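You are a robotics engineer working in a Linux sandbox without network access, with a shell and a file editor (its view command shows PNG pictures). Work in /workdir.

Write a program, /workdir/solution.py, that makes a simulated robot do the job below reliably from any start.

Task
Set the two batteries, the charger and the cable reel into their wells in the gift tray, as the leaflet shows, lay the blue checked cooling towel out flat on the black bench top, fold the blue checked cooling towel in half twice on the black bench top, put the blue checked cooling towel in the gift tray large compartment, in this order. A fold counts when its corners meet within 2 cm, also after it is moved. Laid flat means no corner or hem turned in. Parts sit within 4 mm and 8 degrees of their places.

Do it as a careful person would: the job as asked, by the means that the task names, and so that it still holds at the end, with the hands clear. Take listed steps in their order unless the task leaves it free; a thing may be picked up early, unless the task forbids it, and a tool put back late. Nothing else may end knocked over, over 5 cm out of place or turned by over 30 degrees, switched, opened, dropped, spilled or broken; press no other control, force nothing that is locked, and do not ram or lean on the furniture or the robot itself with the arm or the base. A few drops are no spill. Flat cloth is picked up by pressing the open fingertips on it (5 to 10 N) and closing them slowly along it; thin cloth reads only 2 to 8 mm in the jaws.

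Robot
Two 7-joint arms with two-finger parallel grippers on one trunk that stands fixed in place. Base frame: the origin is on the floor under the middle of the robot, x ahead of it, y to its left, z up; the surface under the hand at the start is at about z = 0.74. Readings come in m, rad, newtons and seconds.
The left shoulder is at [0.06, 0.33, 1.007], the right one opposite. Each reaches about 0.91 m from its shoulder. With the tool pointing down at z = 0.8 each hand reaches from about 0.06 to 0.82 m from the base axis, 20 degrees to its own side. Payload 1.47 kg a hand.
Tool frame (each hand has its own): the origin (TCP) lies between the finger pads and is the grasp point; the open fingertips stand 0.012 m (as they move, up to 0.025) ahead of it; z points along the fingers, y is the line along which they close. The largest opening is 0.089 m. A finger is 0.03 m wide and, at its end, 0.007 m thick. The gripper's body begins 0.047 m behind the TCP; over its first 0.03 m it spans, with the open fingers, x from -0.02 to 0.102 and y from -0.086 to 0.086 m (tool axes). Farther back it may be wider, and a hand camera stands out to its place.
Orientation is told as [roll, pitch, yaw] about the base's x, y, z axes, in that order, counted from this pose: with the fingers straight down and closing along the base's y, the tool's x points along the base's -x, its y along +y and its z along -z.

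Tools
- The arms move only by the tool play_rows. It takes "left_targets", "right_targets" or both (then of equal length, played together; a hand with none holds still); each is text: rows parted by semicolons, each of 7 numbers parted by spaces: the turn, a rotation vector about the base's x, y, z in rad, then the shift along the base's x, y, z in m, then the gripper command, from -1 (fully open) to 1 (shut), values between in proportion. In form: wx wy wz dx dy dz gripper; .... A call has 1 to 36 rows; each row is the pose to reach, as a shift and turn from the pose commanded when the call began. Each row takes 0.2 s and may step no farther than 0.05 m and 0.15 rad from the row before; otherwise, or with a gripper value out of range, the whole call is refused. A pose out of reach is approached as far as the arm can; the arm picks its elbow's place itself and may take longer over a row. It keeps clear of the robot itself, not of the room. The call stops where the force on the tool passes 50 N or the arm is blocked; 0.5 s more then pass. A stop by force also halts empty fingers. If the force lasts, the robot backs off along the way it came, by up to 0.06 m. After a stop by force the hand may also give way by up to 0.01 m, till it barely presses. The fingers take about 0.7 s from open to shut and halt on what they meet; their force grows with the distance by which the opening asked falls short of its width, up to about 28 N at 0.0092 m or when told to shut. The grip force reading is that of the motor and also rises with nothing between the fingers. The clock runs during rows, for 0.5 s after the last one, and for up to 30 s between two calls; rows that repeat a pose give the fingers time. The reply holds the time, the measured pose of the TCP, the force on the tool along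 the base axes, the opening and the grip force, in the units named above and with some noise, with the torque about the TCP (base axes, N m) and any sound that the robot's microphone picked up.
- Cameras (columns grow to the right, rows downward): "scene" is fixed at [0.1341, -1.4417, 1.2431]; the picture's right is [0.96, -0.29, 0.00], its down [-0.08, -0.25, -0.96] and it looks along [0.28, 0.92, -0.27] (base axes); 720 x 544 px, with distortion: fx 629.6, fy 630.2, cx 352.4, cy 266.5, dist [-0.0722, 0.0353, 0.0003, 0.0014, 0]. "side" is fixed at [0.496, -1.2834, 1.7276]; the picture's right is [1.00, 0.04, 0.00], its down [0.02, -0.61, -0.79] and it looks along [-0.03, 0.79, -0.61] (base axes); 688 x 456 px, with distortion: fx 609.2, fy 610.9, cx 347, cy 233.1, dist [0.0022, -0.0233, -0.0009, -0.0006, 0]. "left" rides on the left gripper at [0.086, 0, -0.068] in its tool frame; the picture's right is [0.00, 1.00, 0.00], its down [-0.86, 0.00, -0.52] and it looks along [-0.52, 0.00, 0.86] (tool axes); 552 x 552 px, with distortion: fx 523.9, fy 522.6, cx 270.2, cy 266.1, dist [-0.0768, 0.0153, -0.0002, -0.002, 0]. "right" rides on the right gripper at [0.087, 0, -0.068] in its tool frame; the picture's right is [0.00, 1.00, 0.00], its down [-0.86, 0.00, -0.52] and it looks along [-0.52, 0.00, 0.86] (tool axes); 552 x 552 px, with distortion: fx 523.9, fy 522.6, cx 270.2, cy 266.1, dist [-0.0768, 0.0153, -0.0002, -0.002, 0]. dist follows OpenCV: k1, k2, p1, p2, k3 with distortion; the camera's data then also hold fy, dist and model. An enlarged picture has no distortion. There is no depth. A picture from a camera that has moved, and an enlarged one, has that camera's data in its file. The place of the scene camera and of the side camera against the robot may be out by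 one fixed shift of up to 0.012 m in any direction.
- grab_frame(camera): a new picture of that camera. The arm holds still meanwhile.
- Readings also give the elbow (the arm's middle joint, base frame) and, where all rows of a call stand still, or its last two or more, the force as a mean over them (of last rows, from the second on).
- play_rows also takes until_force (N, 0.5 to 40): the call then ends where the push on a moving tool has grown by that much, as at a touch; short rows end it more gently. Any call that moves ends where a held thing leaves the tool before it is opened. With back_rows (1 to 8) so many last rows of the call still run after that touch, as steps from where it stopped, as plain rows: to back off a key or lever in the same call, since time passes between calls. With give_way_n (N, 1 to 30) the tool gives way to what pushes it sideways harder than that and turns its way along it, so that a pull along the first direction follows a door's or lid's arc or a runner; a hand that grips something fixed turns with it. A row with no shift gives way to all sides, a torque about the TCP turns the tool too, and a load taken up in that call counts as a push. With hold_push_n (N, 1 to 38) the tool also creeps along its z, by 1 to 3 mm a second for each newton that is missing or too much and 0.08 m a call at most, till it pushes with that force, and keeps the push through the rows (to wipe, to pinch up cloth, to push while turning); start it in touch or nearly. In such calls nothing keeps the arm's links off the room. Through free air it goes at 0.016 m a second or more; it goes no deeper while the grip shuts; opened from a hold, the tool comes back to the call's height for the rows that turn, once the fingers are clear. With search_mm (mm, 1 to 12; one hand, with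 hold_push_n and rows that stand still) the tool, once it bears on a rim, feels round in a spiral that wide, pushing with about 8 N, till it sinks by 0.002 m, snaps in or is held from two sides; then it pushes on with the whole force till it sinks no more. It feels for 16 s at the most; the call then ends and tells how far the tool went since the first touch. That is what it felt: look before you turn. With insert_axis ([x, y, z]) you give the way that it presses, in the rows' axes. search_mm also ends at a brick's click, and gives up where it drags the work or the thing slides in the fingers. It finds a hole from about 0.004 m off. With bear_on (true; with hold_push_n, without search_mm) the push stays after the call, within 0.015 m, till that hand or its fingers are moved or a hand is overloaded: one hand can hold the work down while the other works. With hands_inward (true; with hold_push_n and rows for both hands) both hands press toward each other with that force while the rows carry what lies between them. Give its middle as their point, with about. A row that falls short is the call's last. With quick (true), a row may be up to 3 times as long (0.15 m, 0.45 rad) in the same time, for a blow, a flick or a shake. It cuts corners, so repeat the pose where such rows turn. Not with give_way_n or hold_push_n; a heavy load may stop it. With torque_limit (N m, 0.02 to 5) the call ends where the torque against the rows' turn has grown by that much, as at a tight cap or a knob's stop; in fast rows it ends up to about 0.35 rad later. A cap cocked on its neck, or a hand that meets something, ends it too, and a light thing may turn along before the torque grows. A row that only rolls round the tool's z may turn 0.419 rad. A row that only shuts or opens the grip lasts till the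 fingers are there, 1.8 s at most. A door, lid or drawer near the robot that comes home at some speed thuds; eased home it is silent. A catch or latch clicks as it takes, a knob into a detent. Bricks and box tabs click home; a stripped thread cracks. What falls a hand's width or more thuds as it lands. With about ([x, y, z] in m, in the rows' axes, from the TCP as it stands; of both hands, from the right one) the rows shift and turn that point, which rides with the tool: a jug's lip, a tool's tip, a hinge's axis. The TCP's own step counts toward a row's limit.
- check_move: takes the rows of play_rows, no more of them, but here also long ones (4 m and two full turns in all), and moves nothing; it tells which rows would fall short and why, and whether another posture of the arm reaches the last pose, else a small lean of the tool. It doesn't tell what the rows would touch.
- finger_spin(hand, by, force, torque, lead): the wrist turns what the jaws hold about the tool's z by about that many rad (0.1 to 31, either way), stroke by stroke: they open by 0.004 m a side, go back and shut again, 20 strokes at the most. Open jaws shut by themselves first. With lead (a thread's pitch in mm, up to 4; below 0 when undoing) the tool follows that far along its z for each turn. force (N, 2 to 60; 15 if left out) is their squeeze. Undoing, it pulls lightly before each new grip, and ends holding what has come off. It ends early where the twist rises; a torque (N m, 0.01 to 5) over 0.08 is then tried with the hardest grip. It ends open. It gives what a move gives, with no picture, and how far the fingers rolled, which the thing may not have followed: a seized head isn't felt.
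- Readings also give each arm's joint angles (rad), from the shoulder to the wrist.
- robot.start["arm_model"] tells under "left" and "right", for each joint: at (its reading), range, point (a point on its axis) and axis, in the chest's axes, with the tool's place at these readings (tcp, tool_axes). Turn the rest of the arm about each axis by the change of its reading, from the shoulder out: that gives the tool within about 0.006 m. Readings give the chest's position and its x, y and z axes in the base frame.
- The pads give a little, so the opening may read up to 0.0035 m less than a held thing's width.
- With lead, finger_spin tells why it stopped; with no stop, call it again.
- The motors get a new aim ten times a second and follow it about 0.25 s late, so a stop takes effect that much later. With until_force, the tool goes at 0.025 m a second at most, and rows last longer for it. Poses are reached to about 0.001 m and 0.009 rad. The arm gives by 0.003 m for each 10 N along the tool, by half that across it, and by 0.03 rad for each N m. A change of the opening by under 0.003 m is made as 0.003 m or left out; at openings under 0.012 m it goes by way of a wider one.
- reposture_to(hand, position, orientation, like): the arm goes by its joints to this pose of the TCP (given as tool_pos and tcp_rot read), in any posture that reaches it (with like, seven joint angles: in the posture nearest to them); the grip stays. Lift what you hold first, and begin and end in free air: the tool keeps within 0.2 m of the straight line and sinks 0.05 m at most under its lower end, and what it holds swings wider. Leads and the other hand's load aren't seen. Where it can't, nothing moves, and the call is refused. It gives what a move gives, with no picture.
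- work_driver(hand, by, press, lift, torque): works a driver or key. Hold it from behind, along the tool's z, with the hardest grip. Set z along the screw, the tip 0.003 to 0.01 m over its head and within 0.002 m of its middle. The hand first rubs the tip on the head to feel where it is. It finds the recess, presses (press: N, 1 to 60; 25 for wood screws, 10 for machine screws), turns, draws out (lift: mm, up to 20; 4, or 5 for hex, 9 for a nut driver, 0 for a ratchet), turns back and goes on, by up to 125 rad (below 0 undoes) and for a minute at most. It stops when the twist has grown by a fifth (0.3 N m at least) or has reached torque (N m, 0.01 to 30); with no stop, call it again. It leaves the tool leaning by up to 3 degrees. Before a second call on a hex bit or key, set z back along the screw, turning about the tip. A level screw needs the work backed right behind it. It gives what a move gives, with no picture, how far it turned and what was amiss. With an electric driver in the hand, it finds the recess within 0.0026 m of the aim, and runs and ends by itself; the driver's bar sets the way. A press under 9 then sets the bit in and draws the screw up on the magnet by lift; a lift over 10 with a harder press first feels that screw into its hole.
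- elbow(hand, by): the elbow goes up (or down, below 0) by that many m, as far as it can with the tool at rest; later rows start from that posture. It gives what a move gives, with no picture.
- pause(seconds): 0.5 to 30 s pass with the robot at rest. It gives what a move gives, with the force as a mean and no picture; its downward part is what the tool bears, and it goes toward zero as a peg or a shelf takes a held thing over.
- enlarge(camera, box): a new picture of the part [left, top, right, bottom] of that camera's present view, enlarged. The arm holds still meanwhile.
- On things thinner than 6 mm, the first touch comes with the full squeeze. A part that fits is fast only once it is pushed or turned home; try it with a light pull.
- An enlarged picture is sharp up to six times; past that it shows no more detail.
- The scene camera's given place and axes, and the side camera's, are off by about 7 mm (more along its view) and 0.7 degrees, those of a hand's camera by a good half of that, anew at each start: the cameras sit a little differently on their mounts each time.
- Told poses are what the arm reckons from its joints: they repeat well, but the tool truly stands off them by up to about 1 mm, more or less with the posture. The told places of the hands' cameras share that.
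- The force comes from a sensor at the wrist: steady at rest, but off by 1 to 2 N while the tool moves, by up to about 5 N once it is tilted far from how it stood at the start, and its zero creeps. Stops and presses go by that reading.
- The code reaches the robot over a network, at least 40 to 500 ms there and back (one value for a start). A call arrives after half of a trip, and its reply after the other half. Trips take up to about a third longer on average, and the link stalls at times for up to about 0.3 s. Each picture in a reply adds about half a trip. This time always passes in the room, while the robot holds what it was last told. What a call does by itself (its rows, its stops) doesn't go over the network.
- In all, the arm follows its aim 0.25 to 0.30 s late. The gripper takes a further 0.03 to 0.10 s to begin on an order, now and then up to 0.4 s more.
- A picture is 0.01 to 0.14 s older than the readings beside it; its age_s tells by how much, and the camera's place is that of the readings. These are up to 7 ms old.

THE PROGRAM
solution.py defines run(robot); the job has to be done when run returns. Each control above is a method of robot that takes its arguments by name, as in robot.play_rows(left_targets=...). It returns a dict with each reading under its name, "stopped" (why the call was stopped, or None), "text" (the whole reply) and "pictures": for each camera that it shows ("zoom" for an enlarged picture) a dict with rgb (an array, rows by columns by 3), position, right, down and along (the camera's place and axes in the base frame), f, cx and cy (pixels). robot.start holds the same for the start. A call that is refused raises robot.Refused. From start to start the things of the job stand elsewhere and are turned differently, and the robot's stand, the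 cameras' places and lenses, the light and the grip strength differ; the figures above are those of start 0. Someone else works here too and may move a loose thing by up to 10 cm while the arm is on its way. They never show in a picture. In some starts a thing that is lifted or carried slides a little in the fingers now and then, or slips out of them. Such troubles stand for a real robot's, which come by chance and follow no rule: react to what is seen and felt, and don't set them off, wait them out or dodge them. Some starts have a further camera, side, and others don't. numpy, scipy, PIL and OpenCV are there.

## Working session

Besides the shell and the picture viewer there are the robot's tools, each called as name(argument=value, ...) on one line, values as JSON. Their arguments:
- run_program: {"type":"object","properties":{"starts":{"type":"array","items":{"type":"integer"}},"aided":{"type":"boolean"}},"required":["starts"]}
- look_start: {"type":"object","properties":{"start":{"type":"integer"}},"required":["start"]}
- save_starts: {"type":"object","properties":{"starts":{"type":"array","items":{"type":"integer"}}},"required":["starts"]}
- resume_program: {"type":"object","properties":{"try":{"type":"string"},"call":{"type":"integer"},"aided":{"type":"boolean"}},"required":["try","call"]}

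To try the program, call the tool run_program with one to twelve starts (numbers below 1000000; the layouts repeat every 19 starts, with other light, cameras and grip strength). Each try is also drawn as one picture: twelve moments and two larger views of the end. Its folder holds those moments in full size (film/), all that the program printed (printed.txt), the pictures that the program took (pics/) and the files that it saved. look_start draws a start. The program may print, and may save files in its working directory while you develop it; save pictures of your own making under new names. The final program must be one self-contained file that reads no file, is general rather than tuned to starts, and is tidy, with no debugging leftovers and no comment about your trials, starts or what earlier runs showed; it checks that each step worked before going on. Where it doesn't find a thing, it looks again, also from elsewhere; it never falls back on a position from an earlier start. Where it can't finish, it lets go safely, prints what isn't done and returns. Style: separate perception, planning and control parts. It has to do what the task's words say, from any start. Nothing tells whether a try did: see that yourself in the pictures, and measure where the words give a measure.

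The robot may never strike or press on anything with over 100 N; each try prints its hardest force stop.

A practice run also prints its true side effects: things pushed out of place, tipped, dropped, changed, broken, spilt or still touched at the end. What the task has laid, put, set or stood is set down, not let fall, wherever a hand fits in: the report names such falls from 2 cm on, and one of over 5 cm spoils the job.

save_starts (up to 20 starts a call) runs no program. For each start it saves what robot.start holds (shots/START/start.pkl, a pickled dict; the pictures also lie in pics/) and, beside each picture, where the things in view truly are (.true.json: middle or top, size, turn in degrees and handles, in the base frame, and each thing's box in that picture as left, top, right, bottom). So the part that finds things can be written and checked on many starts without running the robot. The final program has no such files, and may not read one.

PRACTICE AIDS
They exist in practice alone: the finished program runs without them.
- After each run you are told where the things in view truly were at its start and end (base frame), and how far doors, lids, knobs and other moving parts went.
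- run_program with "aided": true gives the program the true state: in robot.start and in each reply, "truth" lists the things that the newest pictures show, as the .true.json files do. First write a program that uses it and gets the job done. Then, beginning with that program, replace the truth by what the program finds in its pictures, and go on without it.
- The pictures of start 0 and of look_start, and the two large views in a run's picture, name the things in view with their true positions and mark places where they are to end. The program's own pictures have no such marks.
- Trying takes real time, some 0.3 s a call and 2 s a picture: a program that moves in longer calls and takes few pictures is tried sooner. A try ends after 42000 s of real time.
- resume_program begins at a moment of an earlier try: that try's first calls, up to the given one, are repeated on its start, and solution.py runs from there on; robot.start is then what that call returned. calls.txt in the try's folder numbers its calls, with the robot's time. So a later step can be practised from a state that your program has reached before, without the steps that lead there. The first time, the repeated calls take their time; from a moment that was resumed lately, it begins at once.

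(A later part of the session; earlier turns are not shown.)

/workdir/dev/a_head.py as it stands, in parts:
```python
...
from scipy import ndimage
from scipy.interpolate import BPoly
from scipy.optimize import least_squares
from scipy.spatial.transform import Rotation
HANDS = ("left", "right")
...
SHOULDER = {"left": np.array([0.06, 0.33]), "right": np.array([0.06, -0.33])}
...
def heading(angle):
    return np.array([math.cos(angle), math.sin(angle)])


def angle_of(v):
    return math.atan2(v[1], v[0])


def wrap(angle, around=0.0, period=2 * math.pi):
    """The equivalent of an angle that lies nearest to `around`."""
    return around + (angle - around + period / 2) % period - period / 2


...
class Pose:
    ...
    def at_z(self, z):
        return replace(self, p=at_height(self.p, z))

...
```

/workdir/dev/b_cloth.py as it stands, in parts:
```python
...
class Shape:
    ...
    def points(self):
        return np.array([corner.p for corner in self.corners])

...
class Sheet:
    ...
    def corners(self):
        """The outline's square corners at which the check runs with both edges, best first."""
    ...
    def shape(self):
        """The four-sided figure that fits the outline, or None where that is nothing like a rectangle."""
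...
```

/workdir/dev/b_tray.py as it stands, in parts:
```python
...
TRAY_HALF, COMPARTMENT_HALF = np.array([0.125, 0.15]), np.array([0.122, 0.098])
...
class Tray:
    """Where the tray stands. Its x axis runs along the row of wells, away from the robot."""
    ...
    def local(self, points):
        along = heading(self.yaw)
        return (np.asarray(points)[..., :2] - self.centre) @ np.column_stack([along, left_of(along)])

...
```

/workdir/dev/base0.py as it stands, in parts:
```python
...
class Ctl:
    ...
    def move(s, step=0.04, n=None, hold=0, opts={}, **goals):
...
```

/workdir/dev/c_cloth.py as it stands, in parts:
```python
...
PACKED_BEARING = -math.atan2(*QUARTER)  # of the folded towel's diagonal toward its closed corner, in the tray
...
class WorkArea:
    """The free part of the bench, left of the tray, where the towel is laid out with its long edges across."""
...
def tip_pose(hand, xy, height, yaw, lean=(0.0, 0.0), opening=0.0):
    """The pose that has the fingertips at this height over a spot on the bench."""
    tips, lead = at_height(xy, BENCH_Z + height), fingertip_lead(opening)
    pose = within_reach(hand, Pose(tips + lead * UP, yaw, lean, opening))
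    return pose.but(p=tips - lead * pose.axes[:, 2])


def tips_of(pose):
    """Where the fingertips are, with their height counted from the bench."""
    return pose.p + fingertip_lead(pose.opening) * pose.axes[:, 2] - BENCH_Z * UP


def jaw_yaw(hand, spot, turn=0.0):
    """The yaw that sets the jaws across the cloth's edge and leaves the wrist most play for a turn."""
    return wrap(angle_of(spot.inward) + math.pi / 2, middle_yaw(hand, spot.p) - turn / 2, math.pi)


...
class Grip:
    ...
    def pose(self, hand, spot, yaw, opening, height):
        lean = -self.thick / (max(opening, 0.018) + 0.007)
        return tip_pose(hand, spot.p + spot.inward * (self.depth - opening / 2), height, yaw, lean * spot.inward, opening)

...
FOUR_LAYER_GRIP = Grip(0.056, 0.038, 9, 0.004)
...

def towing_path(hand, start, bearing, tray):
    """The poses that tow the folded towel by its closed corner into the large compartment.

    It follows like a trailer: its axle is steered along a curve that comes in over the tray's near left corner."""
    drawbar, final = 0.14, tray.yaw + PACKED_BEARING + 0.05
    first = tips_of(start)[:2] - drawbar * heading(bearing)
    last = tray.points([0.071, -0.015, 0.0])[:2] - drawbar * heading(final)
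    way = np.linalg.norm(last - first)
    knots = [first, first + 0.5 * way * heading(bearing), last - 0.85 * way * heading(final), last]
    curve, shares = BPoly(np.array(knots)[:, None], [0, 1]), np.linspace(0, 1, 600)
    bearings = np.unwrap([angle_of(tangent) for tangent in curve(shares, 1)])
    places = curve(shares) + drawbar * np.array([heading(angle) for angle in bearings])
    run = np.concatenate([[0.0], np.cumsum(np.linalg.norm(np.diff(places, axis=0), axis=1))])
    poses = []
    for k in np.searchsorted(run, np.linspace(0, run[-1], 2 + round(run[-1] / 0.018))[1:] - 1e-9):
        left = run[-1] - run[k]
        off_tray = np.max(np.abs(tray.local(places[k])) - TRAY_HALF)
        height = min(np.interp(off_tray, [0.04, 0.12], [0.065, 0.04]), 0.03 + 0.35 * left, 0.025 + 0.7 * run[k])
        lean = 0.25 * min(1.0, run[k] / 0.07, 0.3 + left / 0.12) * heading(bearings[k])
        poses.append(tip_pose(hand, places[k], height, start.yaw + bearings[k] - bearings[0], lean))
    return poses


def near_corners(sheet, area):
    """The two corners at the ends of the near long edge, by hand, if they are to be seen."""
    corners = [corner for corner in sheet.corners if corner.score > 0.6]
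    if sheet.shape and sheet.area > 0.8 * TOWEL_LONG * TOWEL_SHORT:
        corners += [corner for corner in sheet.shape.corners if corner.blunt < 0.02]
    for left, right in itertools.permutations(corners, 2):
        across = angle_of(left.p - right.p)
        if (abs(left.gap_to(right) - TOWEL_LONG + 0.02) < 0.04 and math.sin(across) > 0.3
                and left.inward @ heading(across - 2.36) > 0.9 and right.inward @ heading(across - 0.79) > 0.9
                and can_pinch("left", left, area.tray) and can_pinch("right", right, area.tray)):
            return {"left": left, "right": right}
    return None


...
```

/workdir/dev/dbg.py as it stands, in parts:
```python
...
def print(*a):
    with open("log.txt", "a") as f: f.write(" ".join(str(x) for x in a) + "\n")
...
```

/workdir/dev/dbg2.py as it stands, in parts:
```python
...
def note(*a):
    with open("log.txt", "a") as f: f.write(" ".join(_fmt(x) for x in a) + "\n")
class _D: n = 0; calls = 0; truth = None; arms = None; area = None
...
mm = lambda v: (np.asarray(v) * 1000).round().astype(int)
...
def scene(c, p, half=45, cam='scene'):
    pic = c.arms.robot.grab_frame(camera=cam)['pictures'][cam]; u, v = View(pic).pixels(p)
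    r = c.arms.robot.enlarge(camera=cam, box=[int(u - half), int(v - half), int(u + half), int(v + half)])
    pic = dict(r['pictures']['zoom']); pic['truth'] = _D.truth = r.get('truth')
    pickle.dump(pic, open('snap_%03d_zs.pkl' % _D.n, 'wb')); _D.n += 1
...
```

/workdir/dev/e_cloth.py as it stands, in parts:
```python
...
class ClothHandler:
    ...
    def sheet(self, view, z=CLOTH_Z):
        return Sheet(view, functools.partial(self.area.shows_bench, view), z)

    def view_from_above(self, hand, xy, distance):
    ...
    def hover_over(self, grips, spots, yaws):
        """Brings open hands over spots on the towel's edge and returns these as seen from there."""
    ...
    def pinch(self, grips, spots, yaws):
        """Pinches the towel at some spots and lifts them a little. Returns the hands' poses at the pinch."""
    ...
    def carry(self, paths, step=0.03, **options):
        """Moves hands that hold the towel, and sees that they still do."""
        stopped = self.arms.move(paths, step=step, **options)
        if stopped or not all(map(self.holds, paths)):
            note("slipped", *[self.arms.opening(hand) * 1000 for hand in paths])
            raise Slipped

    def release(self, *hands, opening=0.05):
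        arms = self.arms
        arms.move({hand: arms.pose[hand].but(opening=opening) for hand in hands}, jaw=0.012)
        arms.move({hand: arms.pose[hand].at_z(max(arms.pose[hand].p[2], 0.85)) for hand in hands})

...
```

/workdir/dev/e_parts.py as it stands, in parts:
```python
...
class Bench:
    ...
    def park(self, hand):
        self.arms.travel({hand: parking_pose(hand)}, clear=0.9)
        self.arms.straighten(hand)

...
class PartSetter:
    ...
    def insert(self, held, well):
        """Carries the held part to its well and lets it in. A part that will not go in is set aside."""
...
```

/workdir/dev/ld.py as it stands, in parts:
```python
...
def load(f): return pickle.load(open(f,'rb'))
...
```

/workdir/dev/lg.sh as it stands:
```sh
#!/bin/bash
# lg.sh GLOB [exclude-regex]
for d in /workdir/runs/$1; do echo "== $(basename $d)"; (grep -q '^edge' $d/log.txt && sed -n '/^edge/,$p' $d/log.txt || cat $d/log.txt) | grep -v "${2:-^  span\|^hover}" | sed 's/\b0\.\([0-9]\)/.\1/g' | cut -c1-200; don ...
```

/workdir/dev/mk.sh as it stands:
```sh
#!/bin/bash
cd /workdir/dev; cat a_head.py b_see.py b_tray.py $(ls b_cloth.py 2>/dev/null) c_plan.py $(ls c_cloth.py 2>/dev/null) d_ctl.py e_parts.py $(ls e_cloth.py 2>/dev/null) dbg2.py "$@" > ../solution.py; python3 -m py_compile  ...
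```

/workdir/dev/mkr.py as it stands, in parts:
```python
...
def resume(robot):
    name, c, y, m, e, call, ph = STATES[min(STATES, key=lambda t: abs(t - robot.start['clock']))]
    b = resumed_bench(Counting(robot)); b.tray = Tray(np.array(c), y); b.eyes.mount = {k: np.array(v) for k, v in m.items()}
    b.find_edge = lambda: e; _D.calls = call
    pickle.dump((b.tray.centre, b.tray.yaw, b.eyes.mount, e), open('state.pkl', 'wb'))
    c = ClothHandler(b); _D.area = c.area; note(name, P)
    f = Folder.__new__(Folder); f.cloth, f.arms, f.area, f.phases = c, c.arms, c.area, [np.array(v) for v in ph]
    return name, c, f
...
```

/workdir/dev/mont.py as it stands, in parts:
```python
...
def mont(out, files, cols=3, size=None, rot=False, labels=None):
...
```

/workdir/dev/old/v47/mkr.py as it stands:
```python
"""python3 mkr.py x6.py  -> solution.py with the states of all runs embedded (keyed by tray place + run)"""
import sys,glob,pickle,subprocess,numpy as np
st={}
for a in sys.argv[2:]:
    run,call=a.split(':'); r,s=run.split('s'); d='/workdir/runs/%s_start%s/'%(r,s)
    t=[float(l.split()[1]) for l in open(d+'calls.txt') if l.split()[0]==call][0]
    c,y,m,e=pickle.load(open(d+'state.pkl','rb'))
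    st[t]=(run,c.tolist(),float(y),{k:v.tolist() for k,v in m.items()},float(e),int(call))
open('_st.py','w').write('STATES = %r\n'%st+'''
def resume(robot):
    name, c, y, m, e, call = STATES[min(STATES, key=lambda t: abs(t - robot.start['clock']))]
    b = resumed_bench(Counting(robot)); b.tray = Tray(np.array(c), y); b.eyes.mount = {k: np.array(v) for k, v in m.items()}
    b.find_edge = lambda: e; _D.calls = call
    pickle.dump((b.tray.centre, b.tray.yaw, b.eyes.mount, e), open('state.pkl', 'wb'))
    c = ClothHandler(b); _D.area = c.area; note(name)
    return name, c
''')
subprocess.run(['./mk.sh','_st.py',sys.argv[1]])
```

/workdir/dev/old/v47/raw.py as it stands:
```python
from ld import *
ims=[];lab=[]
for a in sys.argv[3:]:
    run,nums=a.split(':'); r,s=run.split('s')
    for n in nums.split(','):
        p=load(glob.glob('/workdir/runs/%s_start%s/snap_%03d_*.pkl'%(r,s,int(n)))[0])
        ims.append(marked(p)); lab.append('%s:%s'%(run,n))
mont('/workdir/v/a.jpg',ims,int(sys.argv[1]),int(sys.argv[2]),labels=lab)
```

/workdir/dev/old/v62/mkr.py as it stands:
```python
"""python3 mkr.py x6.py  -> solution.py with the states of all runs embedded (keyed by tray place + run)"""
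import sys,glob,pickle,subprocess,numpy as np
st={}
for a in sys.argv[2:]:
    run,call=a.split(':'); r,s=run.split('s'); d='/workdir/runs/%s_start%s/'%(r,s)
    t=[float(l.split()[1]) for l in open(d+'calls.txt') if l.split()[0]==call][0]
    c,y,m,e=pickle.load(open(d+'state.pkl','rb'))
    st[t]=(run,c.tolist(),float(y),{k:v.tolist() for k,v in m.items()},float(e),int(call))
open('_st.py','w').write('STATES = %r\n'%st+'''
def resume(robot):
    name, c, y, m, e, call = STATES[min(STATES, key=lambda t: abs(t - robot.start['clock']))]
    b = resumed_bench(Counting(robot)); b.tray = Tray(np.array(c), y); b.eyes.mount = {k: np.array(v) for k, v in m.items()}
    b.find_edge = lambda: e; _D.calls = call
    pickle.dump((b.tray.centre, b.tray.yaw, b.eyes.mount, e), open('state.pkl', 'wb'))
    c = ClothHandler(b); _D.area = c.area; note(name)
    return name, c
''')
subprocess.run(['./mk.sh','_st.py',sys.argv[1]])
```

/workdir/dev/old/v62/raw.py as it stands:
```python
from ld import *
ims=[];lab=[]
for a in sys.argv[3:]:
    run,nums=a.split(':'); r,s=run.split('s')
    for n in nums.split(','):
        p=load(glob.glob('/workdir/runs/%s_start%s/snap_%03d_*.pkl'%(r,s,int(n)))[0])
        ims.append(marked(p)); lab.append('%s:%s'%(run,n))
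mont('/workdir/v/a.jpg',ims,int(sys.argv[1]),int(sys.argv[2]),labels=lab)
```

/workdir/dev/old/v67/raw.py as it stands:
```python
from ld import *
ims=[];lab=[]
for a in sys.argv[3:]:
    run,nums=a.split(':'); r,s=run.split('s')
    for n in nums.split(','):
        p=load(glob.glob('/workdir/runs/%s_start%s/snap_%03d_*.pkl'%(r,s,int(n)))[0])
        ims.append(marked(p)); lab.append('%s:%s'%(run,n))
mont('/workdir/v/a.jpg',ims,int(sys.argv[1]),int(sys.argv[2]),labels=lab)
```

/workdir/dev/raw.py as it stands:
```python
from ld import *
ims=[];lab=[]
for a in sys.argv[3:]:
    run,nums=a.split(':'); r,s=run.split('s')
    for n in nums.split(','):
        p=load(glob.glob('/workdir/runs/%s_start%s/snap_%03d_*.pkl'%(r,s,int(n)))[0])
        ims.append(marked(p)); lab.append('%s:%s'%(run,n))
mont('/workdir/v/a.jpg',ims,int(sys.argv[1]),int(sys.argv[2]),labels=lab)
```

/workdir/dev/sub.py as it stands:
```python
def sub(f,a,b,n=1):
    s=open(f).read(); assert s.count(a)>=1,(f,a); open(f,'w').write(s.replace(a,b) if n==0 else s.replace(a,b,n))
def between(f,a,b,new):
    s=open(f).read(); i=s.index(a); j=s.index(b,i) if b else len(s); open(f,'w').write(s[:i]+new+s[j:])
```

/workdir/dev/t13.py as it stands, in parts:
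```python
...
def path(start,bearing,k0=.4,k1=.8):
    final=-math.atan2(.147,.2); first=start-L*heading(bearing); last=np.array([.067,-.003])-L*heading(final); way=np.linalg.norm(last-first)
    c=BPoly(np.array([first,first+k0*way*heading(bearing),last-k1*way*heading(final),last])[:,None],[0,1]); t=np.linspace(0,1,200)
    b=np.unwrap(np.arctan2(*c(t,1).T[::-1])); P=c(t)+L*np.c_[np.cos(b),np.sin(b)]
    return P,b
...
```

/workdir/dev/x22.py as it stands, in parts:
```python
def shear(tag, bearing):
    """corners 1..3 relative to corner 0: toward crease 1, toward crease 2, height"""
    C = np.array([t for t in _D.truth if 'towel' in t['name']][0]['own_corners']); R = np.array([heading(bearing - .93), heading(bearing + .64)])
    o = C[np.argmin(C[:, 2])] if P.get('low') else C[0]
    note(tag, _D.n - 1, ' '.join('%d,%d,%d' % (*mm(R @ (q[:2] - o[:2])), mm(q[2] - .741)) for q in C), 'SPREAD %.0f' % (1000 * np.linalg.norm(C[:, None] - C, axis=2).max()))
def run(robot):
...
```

View /workdir/v/a.jpg

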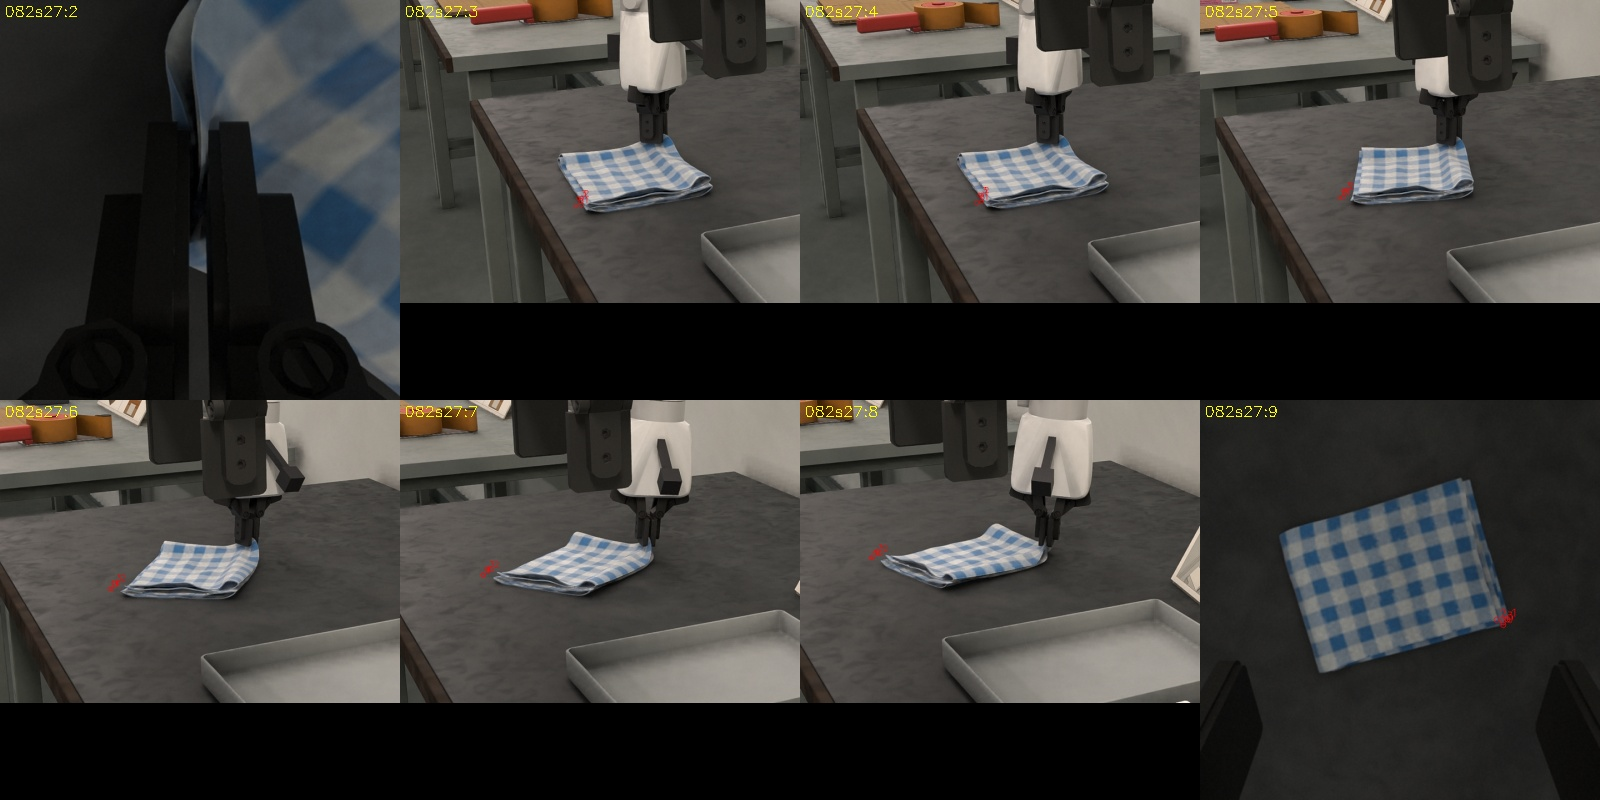

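```bash
cd /workdir/dev && python3 - <<'EOF'
import sys; sys.path.insert(0,'.')
from env import *
import pickle
c,y,m,e=pickle.load(open('../runs/074_start27/state.pkl','rb')); print(c,y,e)
tray=Tray(c,y); bearing=math.radians(53)
start=tip_pose('right',np.array([.495,.15])-.03*heading(bearing),0,0)
P=towing_path('right',start,bearing,tray); p=tips_of(start)[:2]
for q in P:
    t=tips_of(q); b=bearing+q.yaw
    print(t.round(3), round(math.degrees(b)), 'steer', round(math.degrees(wrap(angle_of(t[:2]-p)-b))), q.lean.round(2)); p=t[:2]
EOF
```

```text
[ 0.56   -0.3405] 5.551115123125783e-16 0.31600000000000017
[0.489 0.14  0.038] 53 steer -3 [0.04 0.05]
[0.504 0.148 0.04 ] 50 steer -20 [0.08 0.1 ]
[0.52  0.141 0.04 ] 43 steer -66 [0.11 0.1 ]
[0.533 0.128 0.04 ] 35 steer -81 [0.13 0.08]
[0.542 0.113 0.04 ] 28 steer -85 [0.16 0.06]
[0.551 0.094 0.04 ] 20 steer -85 [0.2  0.06]
[0.556 0.081 0.04 ] 14 steer -86 [0.23 0.05]
[0.559 0.064 0.04 ] 7 steer -86 [0.25 0.03]
[0.56  0.043 0.04 ] -2 steer -85 [ 0.25 -0.01]
[0.557 0.019 0.04 ] -12 steer -85 [ 0.24 -0.05]
[0.554 0.006 0.04 ] -17 steer -87 [ 0.24 -0.07]
[ 0.549 -0.007  0.04 ] -23 steer -87 [ 0.23 -0.1 ]
[ 0.536 -0.032  0.04 ] -34 steer -84 [ 0.21 -0.14]
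[ 0.528 -0.042  0.04 ] -40 steer -87 [ 0.19 -0.16]
[ 0.52  -0.052  0.04 ] -45 steer -87 [ 0.18 -0.18]
[ 0.502 -0.067  0.04 ] -54 steer -85 [ 0.15 -0.2 ]
[ 0.493 -0.073  0.041] -59 steer -88 [ 0.13 -0.21]
[ 0.477 -0.081  0.043] -66 steer -86 [ 0.1  -0.23]
[ 0.458 -0.089  0.046] -75 steer -85 [ 0.07 -0.24]
[ 0.443 -0.092  0.047] -81 steer -86 [ 0.04 -0.25]
[ 0.428 -0.094  0.047] -87 steer -85 [ 0.01 -0.25]
[ 0.41  -0.095  0.048] -94 steer -83 [-0.02 -0.25]
[ 0.393 -0.096  0.048] -101 steer -75 [-0.05 -0.25]
[ 0.383 -0.108  0.052] -104 steer -28 [-0.06 -0.24]
[ 0.381 -0.126  0.057] -103 steer 9 [-0.06 -0.24]
[ 0.383 -0.144  0.061] -101 steer 16 [-0.05 -0.25]
[ 0.386 -0.161  0.062] -98 steer 18 [-0.04 -0.25]
[ 0.39  -0.178  0.063] -96 steer 20 [-0.03 -0.25]
[ 0.396 -0.195  0.065] -93 steer 21 [-0.01 -0.25]
[ 0.402 -0.211  0.065] -90 steer 23 [-0.   -0.25]
[ 0.41  -0.227  0.065] -87 steer 24 [ 0.01 -0.25]
[ 0.42  -0.242  0.065] -84 steer 26 [ 0.03 -0.25]
[ 0.43  -0.255  0.065] -80 steer 27 [ 0.04 -0.25]
[ 0.442 -0.269  0.065] -76 steer 28 [ 0.06 -0.24]
[ 0.455 -0.281  0.065] -73 steer 29 [ 0.07 -0.24]
[ 0.468 -0.292  0.065] -69 steer 30 [ 0.09 -0.23]
[ 0.483 -0.303  0.065] -65 steer 30 [ 0.11 -0.23]
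[ 0.498 -0.312  0.065] -61 steer 30 [ 0.12 -0.22]
[ 0.514 -0.32   0.065] -57 steer 30 [ 0.13 -0.21]
[ 0.53  -0.327  0.065] -54 steer 30 [ 0.15 -0.2 ]
[ 0.546 -0.333  0.061] -50 steer 29 [ 0.16 -0.19]
[ 0.562 -0.339  0.055] -47 steer 28 [ 0.15 -0.16]
[ 0.58  -0.344  0.048] -43 steer 27 [ 0.13 -0.12]
[ 0.598 -0.348  0.042] -40 steer 25 [ 0.11 -0.09]
[ 0.614 -0.352  0.036] -37 steer 24 [ 0.09 -0.07]
[ 0.631 -0.355  0.03 ] -34 steer 23 [ 0.06 -0.04]
```

```bash
cd /workdir/dev && mkdir -p old/v82 && cp a_head.py b_*.py c_plan.py c_cloth.py d_ctl.py e_parts.py e_cloth.py old/v82/ && cat sub.py && cat > /tmp/p.py <<'EOF'
from sub import *
between('c_cloth.py', 'def towing_path(', 'def near_corners(', '''def trailer_track(hand, first, bearing, last, final):
    """The places and bearings of a grip that tows a trailer between two states, steering as gently as its reach allows."""
    shares, drawbar = np.linspace(0, 1, 80), 0.14

    def track(values):
        steering, step = np.interp(shares, [0.0, 0.06, 0.25, 0.42, 0.6, 0.8, 1.0], [0.0, *values[1:]]), values[0] / len(shares)
        bearings = bearing + np.cumsum(step * np.sin(steering) / drawbar)
        return first + step * np.cumsum(heading(bearings + steering).T, axis=0), bearings, steering

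    def costs(values):
        places, bearings, steering = track(values)
        too_far = np.maximum(np.linalg.norm(places - SHOULDER[hand], axis=1) - 0.71, 0.0)
        return np.concatenate([2000 * (places[-1] - last), [200 * (bearings[-1] - final), 10 * values[0]], 100 * too_far,
                               steering ** 3 * (1 + 3 * shares ** 2)])

    turn = np.clip(-1.5 * (bearing + 1.6), -1.0, 0.3)
    guess = [np.linalg.norm(last - first) + 0.1 * abs(bearing - final), turn, turn, turn, 0.0, 0.5, 0.5]
    values = least_squares(costs, guess, bounds=([0.0] + [-1.5] * 6, [1.5] * 7)).x
    return *track(values)[:2], values[0]


def towing_path(hand, start, bearing, tray):
    """The poses that tow the folded towel by its closed corner into the large compartment.

    Its edges stay taut only while it is steered gently and kept low; else its layers shift or its sides curl under."""
    last, final = tray.points([0.071, -0.015, 0.0])[:2], tray.yaw + PACKED_BEARING + 0.05
    places, bearings, length = trailer_track(hand, tips_of(start)[:2], bearing, last, final)
    poses, count = [], len(places)
    for k in np.linspace(0, count - 1, 2 + round(length / 0.018)).round().astype(int)[1:]:
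        run, left = length * (k + 1) / count, length * (count - 1 - k) / count
        off_tray = np.max(np.abs(tray.local(places[k])) - TRAY_HALF)
        height = min(np.interp(off_tray, [0.04, 0.11], [0.065, 0.02]), 0.03 + 0.35 * left, 0.025 + 0.7 * run)
        lean = min(4.0 * height, run / 0.3) * heading(bearings[k])
        poses.append(tip_pose(hand, places[k], height, start.yaw + bearings[k] - bearing, lean))
    return poses


''')
sub('a_head.py', 'return np.array([math.cos(angle), math.sin(angle)])', 'return np.array([np.cos(angle), np.sin(angle)])')
sub('a_head.py', 'from scipy.interpolate import BPoly\n', '')
EOF
PYTHONPATH=. python3 /tmp/p.py; grep -n BPoly *.py | grep -v x21; cat > t22.py <<'EOF'
from env import *
import time
ims=[];lab=[]
for T in [(.56,-.34),(.61,-.19),(.46,-.19),(.46,-.34),(.61,-.34),(.5,-.49),(.53,-.26),(.61,-.26)]:
    tray=Tray(np.array(T),0.); area=WorkArea(T[0]-.244,tray); bearing=math.radians(53)
    corner=np.array([area.near+.149,area.middle]); start=tip_pose('right',corner-.033*heading(.785),0,0)
    t0=time.time(); P=towing_path('right',start,bearing,tray); t0=time.time()-t0; p=tips_of(start)[:2]; st=[]
    im=np.full((500,500,3),255,np.uint8); px=lambda q:(int(250-(q[1]+.05)*500),int(480-(q[0]-.05)*500))
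    cv2.polylines(im,[np.array([px(np.array(T)+TRAY_HALF*s) for s in [(1,1),(1,-1),(-1,-1),(-1,1)]])],True,(0,0,0)); cv2.line(im,px((area.edge,1)),px((area.edge,-1)),(0,0,0))
    for i,q in enumerate(P):
        t=tips_of(q); b=bearing+q.yaw; st.append(round(math.degrees(wrap(angle_of(t[:2]-p)-b)))); p=t[:2]; cv2.circle(im,px(p),2,(0,0,255),-1)
        if i%6==0 or i==len(P)-1:
            c=p+.033*heading(b-.14); u,v=-heading(b+.64),-heading(b-.93)
            cv2.polylines(im,[np.array([px(w) for w in (c,c+.2*u,c+.2*u+.149*v,c+.149*v)])],True,(255,0,0))
    print(T,round(area.middle,2),len(P),'%.2fs'%t0,st[::2],'minb',round(math.degrees(bearing+min(q.yaw for q in P))),'lean',[round(q.lean@heading(bearing+q.yaw),2) for q in P[:12:2]])
    ims.append(im);lab.append(str(T))
mont('/workdir/v/a.jpg',ims,4,400,labels=lab)
EOF
python3 t22.py
```

```text
def sub(f,a,b,n=1):
    s=open(f).read(); assert s.count(a)>=1,(f,a); open(f,'w').write(s.replace(a,b) if n==0 else s.replace(a,b,n))
def between(f,a,b,new):
    s=open(f).read(); i=s.index(a); j=s.index(b,i) if b else len(s); open(f,'w').write(s[:i]+new+s[j:])
t13.py:2:from scipy.interpolate import BPoly
t13.py:6:    c=BPoly(np.array([first,first+k0*way*heading(bearing),last-k1*way*heading(final),last])[:,None],[0,1]); t=np.linspace(0,1,200)
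(0.56, -0.34) 0.16 47 0.02s [-11, -54, -63, -63, -65, -69, -68, -70, -67, -67, -62, -48, -37, -26, -12, 1, 18, 33, 50, 52, 50, 50, 46, 44] minb -109 lean [np.float64(0.08), np.float64(0.08), np.float64(0.08), np.float64(0.08), np.float64(0.08), np.float64(0.08)]
(0.61, -0.19) 0.2 35 0.02s [-16, -79, -78, -77, -76, -74, -73, -70, -62, -53, -46, -18, 8, 40, 56, 53, 51, 48] minb -89 lean [np.float64(-0.04), np.float64(-0.06), np.float64(-0.05), np.float64(0.01), np.float64(0.06), np.float64(0.15)]
(0.46, -0.19) 0.25 47 0.03s [-8, -41, -53, -58, -65, -74, -76, -78, -75, -75, -70, -56, -46, -35, -19, -3, 17, 36, 57, 60, 57, 56, 51, 48] minb -115 lean [np.float64(0.08), np.float64(0.0), np.float64(-0.03), np.float64(-0.04), np.float64(0.0), np.float64(0.07)]
(0.46, -0.34) 0.16 60 0.04s [-2, -20, -27, -37, -46, -52, -61, -66, -69, -69, -67, -69, -69, -59, -52, -41, -34, -23, -12, -1, 13, 24, 37, 52, 54, 54, 50, 50, 47, 43] minb -131 lean [np.float64(0.08), np.float64(0.08), np.float64(0.08), np.float64(0.04), np.float64(-0.03), np.float64(-0.04)]
(0.61, -0.34) 0.12 43 0.02s [-13, -65, -67, -68, -70, -71, -71, -70, -69, -65, -52, -43, -30, -13, 2, 22, 42, 55, 53, 50, 48, 46] minb -103 lean [np.float64(0.08), np.float64(0.08), np.float64(0.06), np.float64(0.06), np.float64(0.08), np.float64(0.08)]
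(0.5, -0.49) 0.03 49 0.02s [-11, -53, -59, -63, -64, -65, -67, -68, -68, -65, -64, -53, -42, -28, -17, -5, 10, 23, 37, 49, 51, 50, 46, 44, 42] minb -112 lean [np.float64(0.08), np.float64(0.08), np.float64(0.08), np.float64(0.08), np.float64(0.08), np.float64(0.08)]
(0.53, -0.26) 0.22 45 0.02s [-12, -64, -64, -68, -68, -72, -70, -71, -69, -70, -57, -47, -34, -23, -6, 11, 28, 46, 54, 54, 50, 49, 45] minb -106 lean [np.float64(0.08), np.float64(0.04), np.float64(0.02), np.float64(0.05), np.float64(0.08), np.float64(0.08)]
(0.61, -0.26) 0.13 35 0.02s [-15, -77, -77, -77, -77, -75, -73, -70, -62, -53, -45, -18, 8, 40, 57, 54, 51, 48] minb -89 lean [np.float64(0.08), np.float64(0.08), np.float64(0.08), np.float64(0.08), np.float64(0.08), np.float64(0.15)]
```

View /workdir/v/a.jpg

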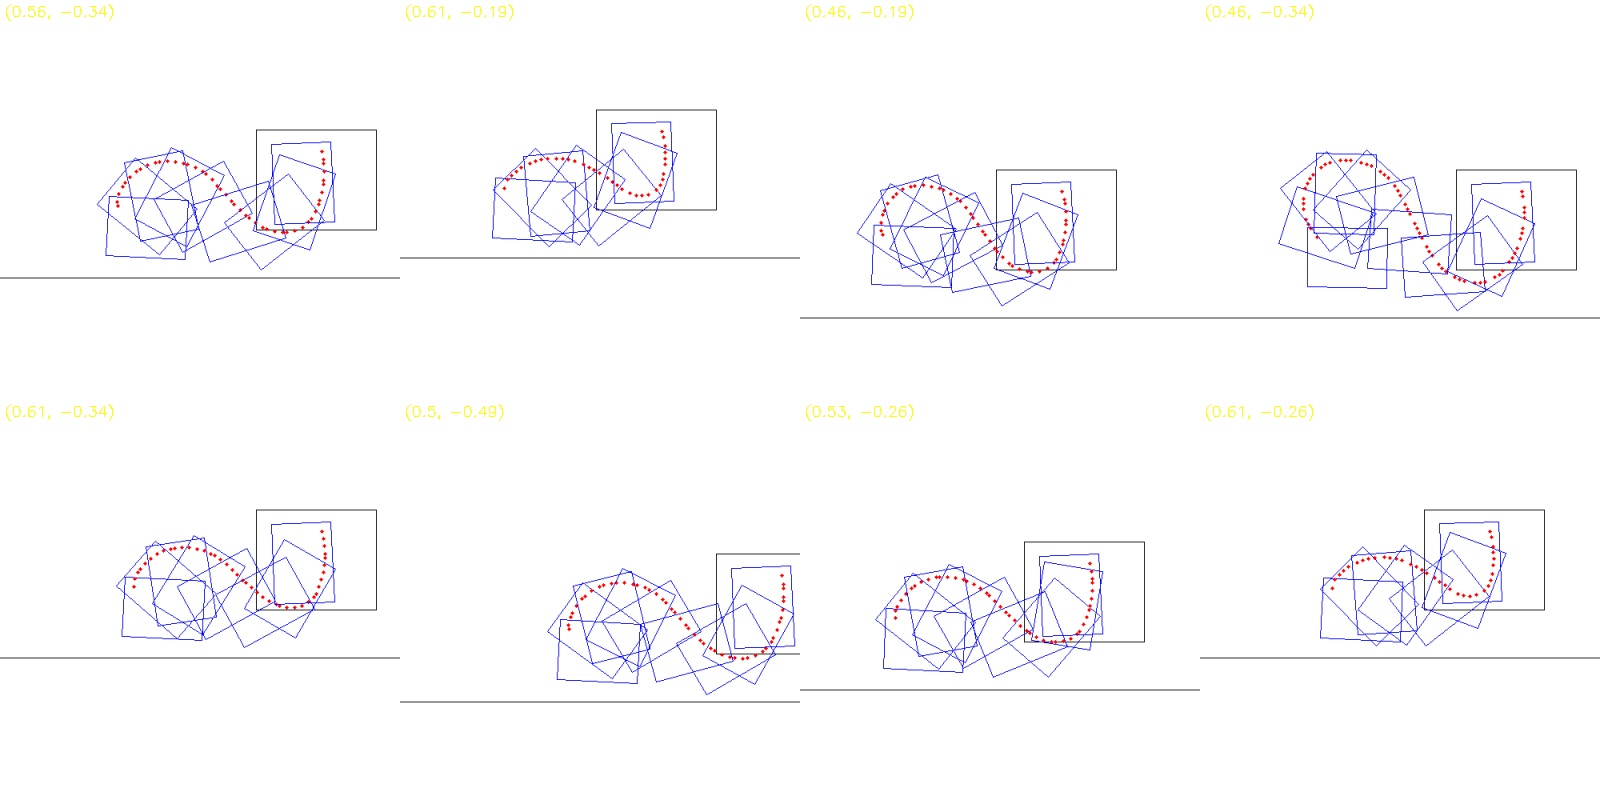

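```bash
cd /workdir/dev && cat > x23.py <<'EOF'
def shear(tag, bearing):
    """corners 1..3 relative to corner 0: toward crease 1, toward crease 2, height"""
    C = np.array([t for t in _D.truth if 'towel' in t['name']][0]['own_corners']); R = np.array([heading(bearing - .93), heading(bearing + .64)])
    note(tag, _D.n - 1, ' '.join('%d,%d,%d' % (*mm(R @ (q[:2] - C[0, :2])), mm(q[2] - .741)) for q in C), 'SPREAD %.0f' % (1000 * np.linalg.norm(C[:, None] - C, axis=2).max()))
def run(robot):
    name, c, f = resume(robot); a = c.arms; hand = 'right'; tray = c.area.tray
    a.move({h: a.pose[h].at_z(max(.86, a.pose[h].p[2])) for h in HANDS}); c.bench.park('left')
    c.last_seen = np.array([c.area.near + .07, c.area.middle - .1]); shape = c.sheet(c.view_from_above(hand, c.last_seen, .38), .746).shape
    corner, bearing = shape.corners[2], angle_of(shape.points[2] - shape.points[0]); shear('before', bearing)
    grip, spot = replace(FOUR_LAYER_GRIP, **P.get('grip', {})), corner
    yaw = jaw_yaw(hand, spot, 1.5 * (tray.yaw + PACKED_BEARING - bearing))
    spot = c.hover_over({hand: grip}, {hand: spot}, {hand: yaw})[hand]
    start = c.pinch({hand: grip}, {hand: spot}, {hand: yaw})[hand]
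    shear('lifted', bearing); path = towing_path(hand, start, bearing, tray); n = len(path)
    for k in range(6):
        c.carry({hand: path[k * n // 6:(k + 1) * n // 6]}, step=.025); scene(c, tips_of(a.pose[hand]) + [-.04, .06, .72], 70); shear('towed', bearing + a.pose[hand].yaw - yaw)
    c.release(hand, opening=.04); bearing += a.pose[hand].yaw - yaw
    c.view_from_above(hand, tips_of(a.pose[hand])[:2] - .1 * heading(bearing), .38); shear('packed', bearing)
EOF
python3 mkr.py x23.py ''
```

```text
(no output)
```

resume_program(try="074_start27", call=346, aided=true)

```text
start 27: the program ran to its end; ended at 649 s after 38 calls; force stops 0; side effects: none; picture: runs/083_start27/film.png
truly, at the start (base frame, m): gift battery middle [0.387, -0.179, 0.749], turned 14.0 degrees; gift battery middle [0.445, 0.004, 0.749], turned -126.0 degrees; charger middle [0.369, -0.394, 0.751], turned 27.0 degrees; cable reel middle [0.524, -0.04, 0.749], turned -97.0 degrees; blue checked cooling towel middle [0.635, 0.386, 0.756], its own corners [[0.574, 0.431, 0.741], [0.522, 0.37, 0.741], [0.751, 0.408, 0.742], [0.757, 0.475, 0.741]], 30% lying open; black bench top top [0.67, -0.02, 0.74], turned 90.0 degrees; gift tray large compartment top [0.56, -0.291, 0.744], turned -90.0 degrees; gift tray middle [0.56, -0.34, 0.755], turned -90.0 degrees
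truly, at the end (base frame, m): gift battery middle [0.508, -0.441, 0.754], turned 0.0 degrees; gift battery middle [0.466, -0.441, 0.753], turned 0.0 degrees; charger middle [0.568, -0.439, 0.755], turned -90.0 degrees; cable reel middle [0.64, -0.441, 0.753], turned -99.0 degrees; blue checked cooling towel middle [0.536, -0.312, 0.749], its own corners [[0.441, -0.256, 0.763], [0.439, -0.257, 0.763], [0.443, -0.26, 0.766], [0.441, -0.26, 0.766]], 25% lying open; black bench top top [0.67, -0.02, 0.74], turned 90.0 degrees; gift tray large compartment top [0.56, -0.291, 0.744], turned -90.0 degrees; gift tray middle [0.56, -0.34, 0.755], turned -90.0 degrees; leaflet middle [0.832, -0.302, 0.873], turned -99.0 degrees
```

```bash
cd /workdir/dev && ./lg.sh '083*' && python3 raw.py 4 400 083s27:2,3,4,5,6,7,8,9
```

```text
== 083_start27
074s27 {}
before 0 0,0,1 7,-5,3 3,0,11 1,-1,10 SPREAD 10
  touch (4.000 3.416 5.690 5.381)
pinched 3.200
gripped 2 [-119 -163   -5]
lifted 2 0,0,3 8,-5,5 7,6,10 4,1,11 SPREAD 12
towed 3 0,0,4 5,-5,5 6,6,10 4,0,12 SPREAD 12
towed 4 0,0,4 6,-5,5 6,6,10 4,1,11 SPREAD 12
towed 5 0,0,4 7,-5,5 6,7,10 4,1,11 SPREAD 12
towed 6 0,0,4 6,-5,5 7,7,10 5,2,11 SPREAD 13
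towed 7 0,0,1 2,-4,0 7,-3,16 5,-6,14 SPREAD 17
towed 8 0,0,22 1,-2,22 4,2,25 4,0,25 SPREAD 6
packed 9 0,0,22 1,-2,22 4,2,25 4,0,25 SPREAD 6
```

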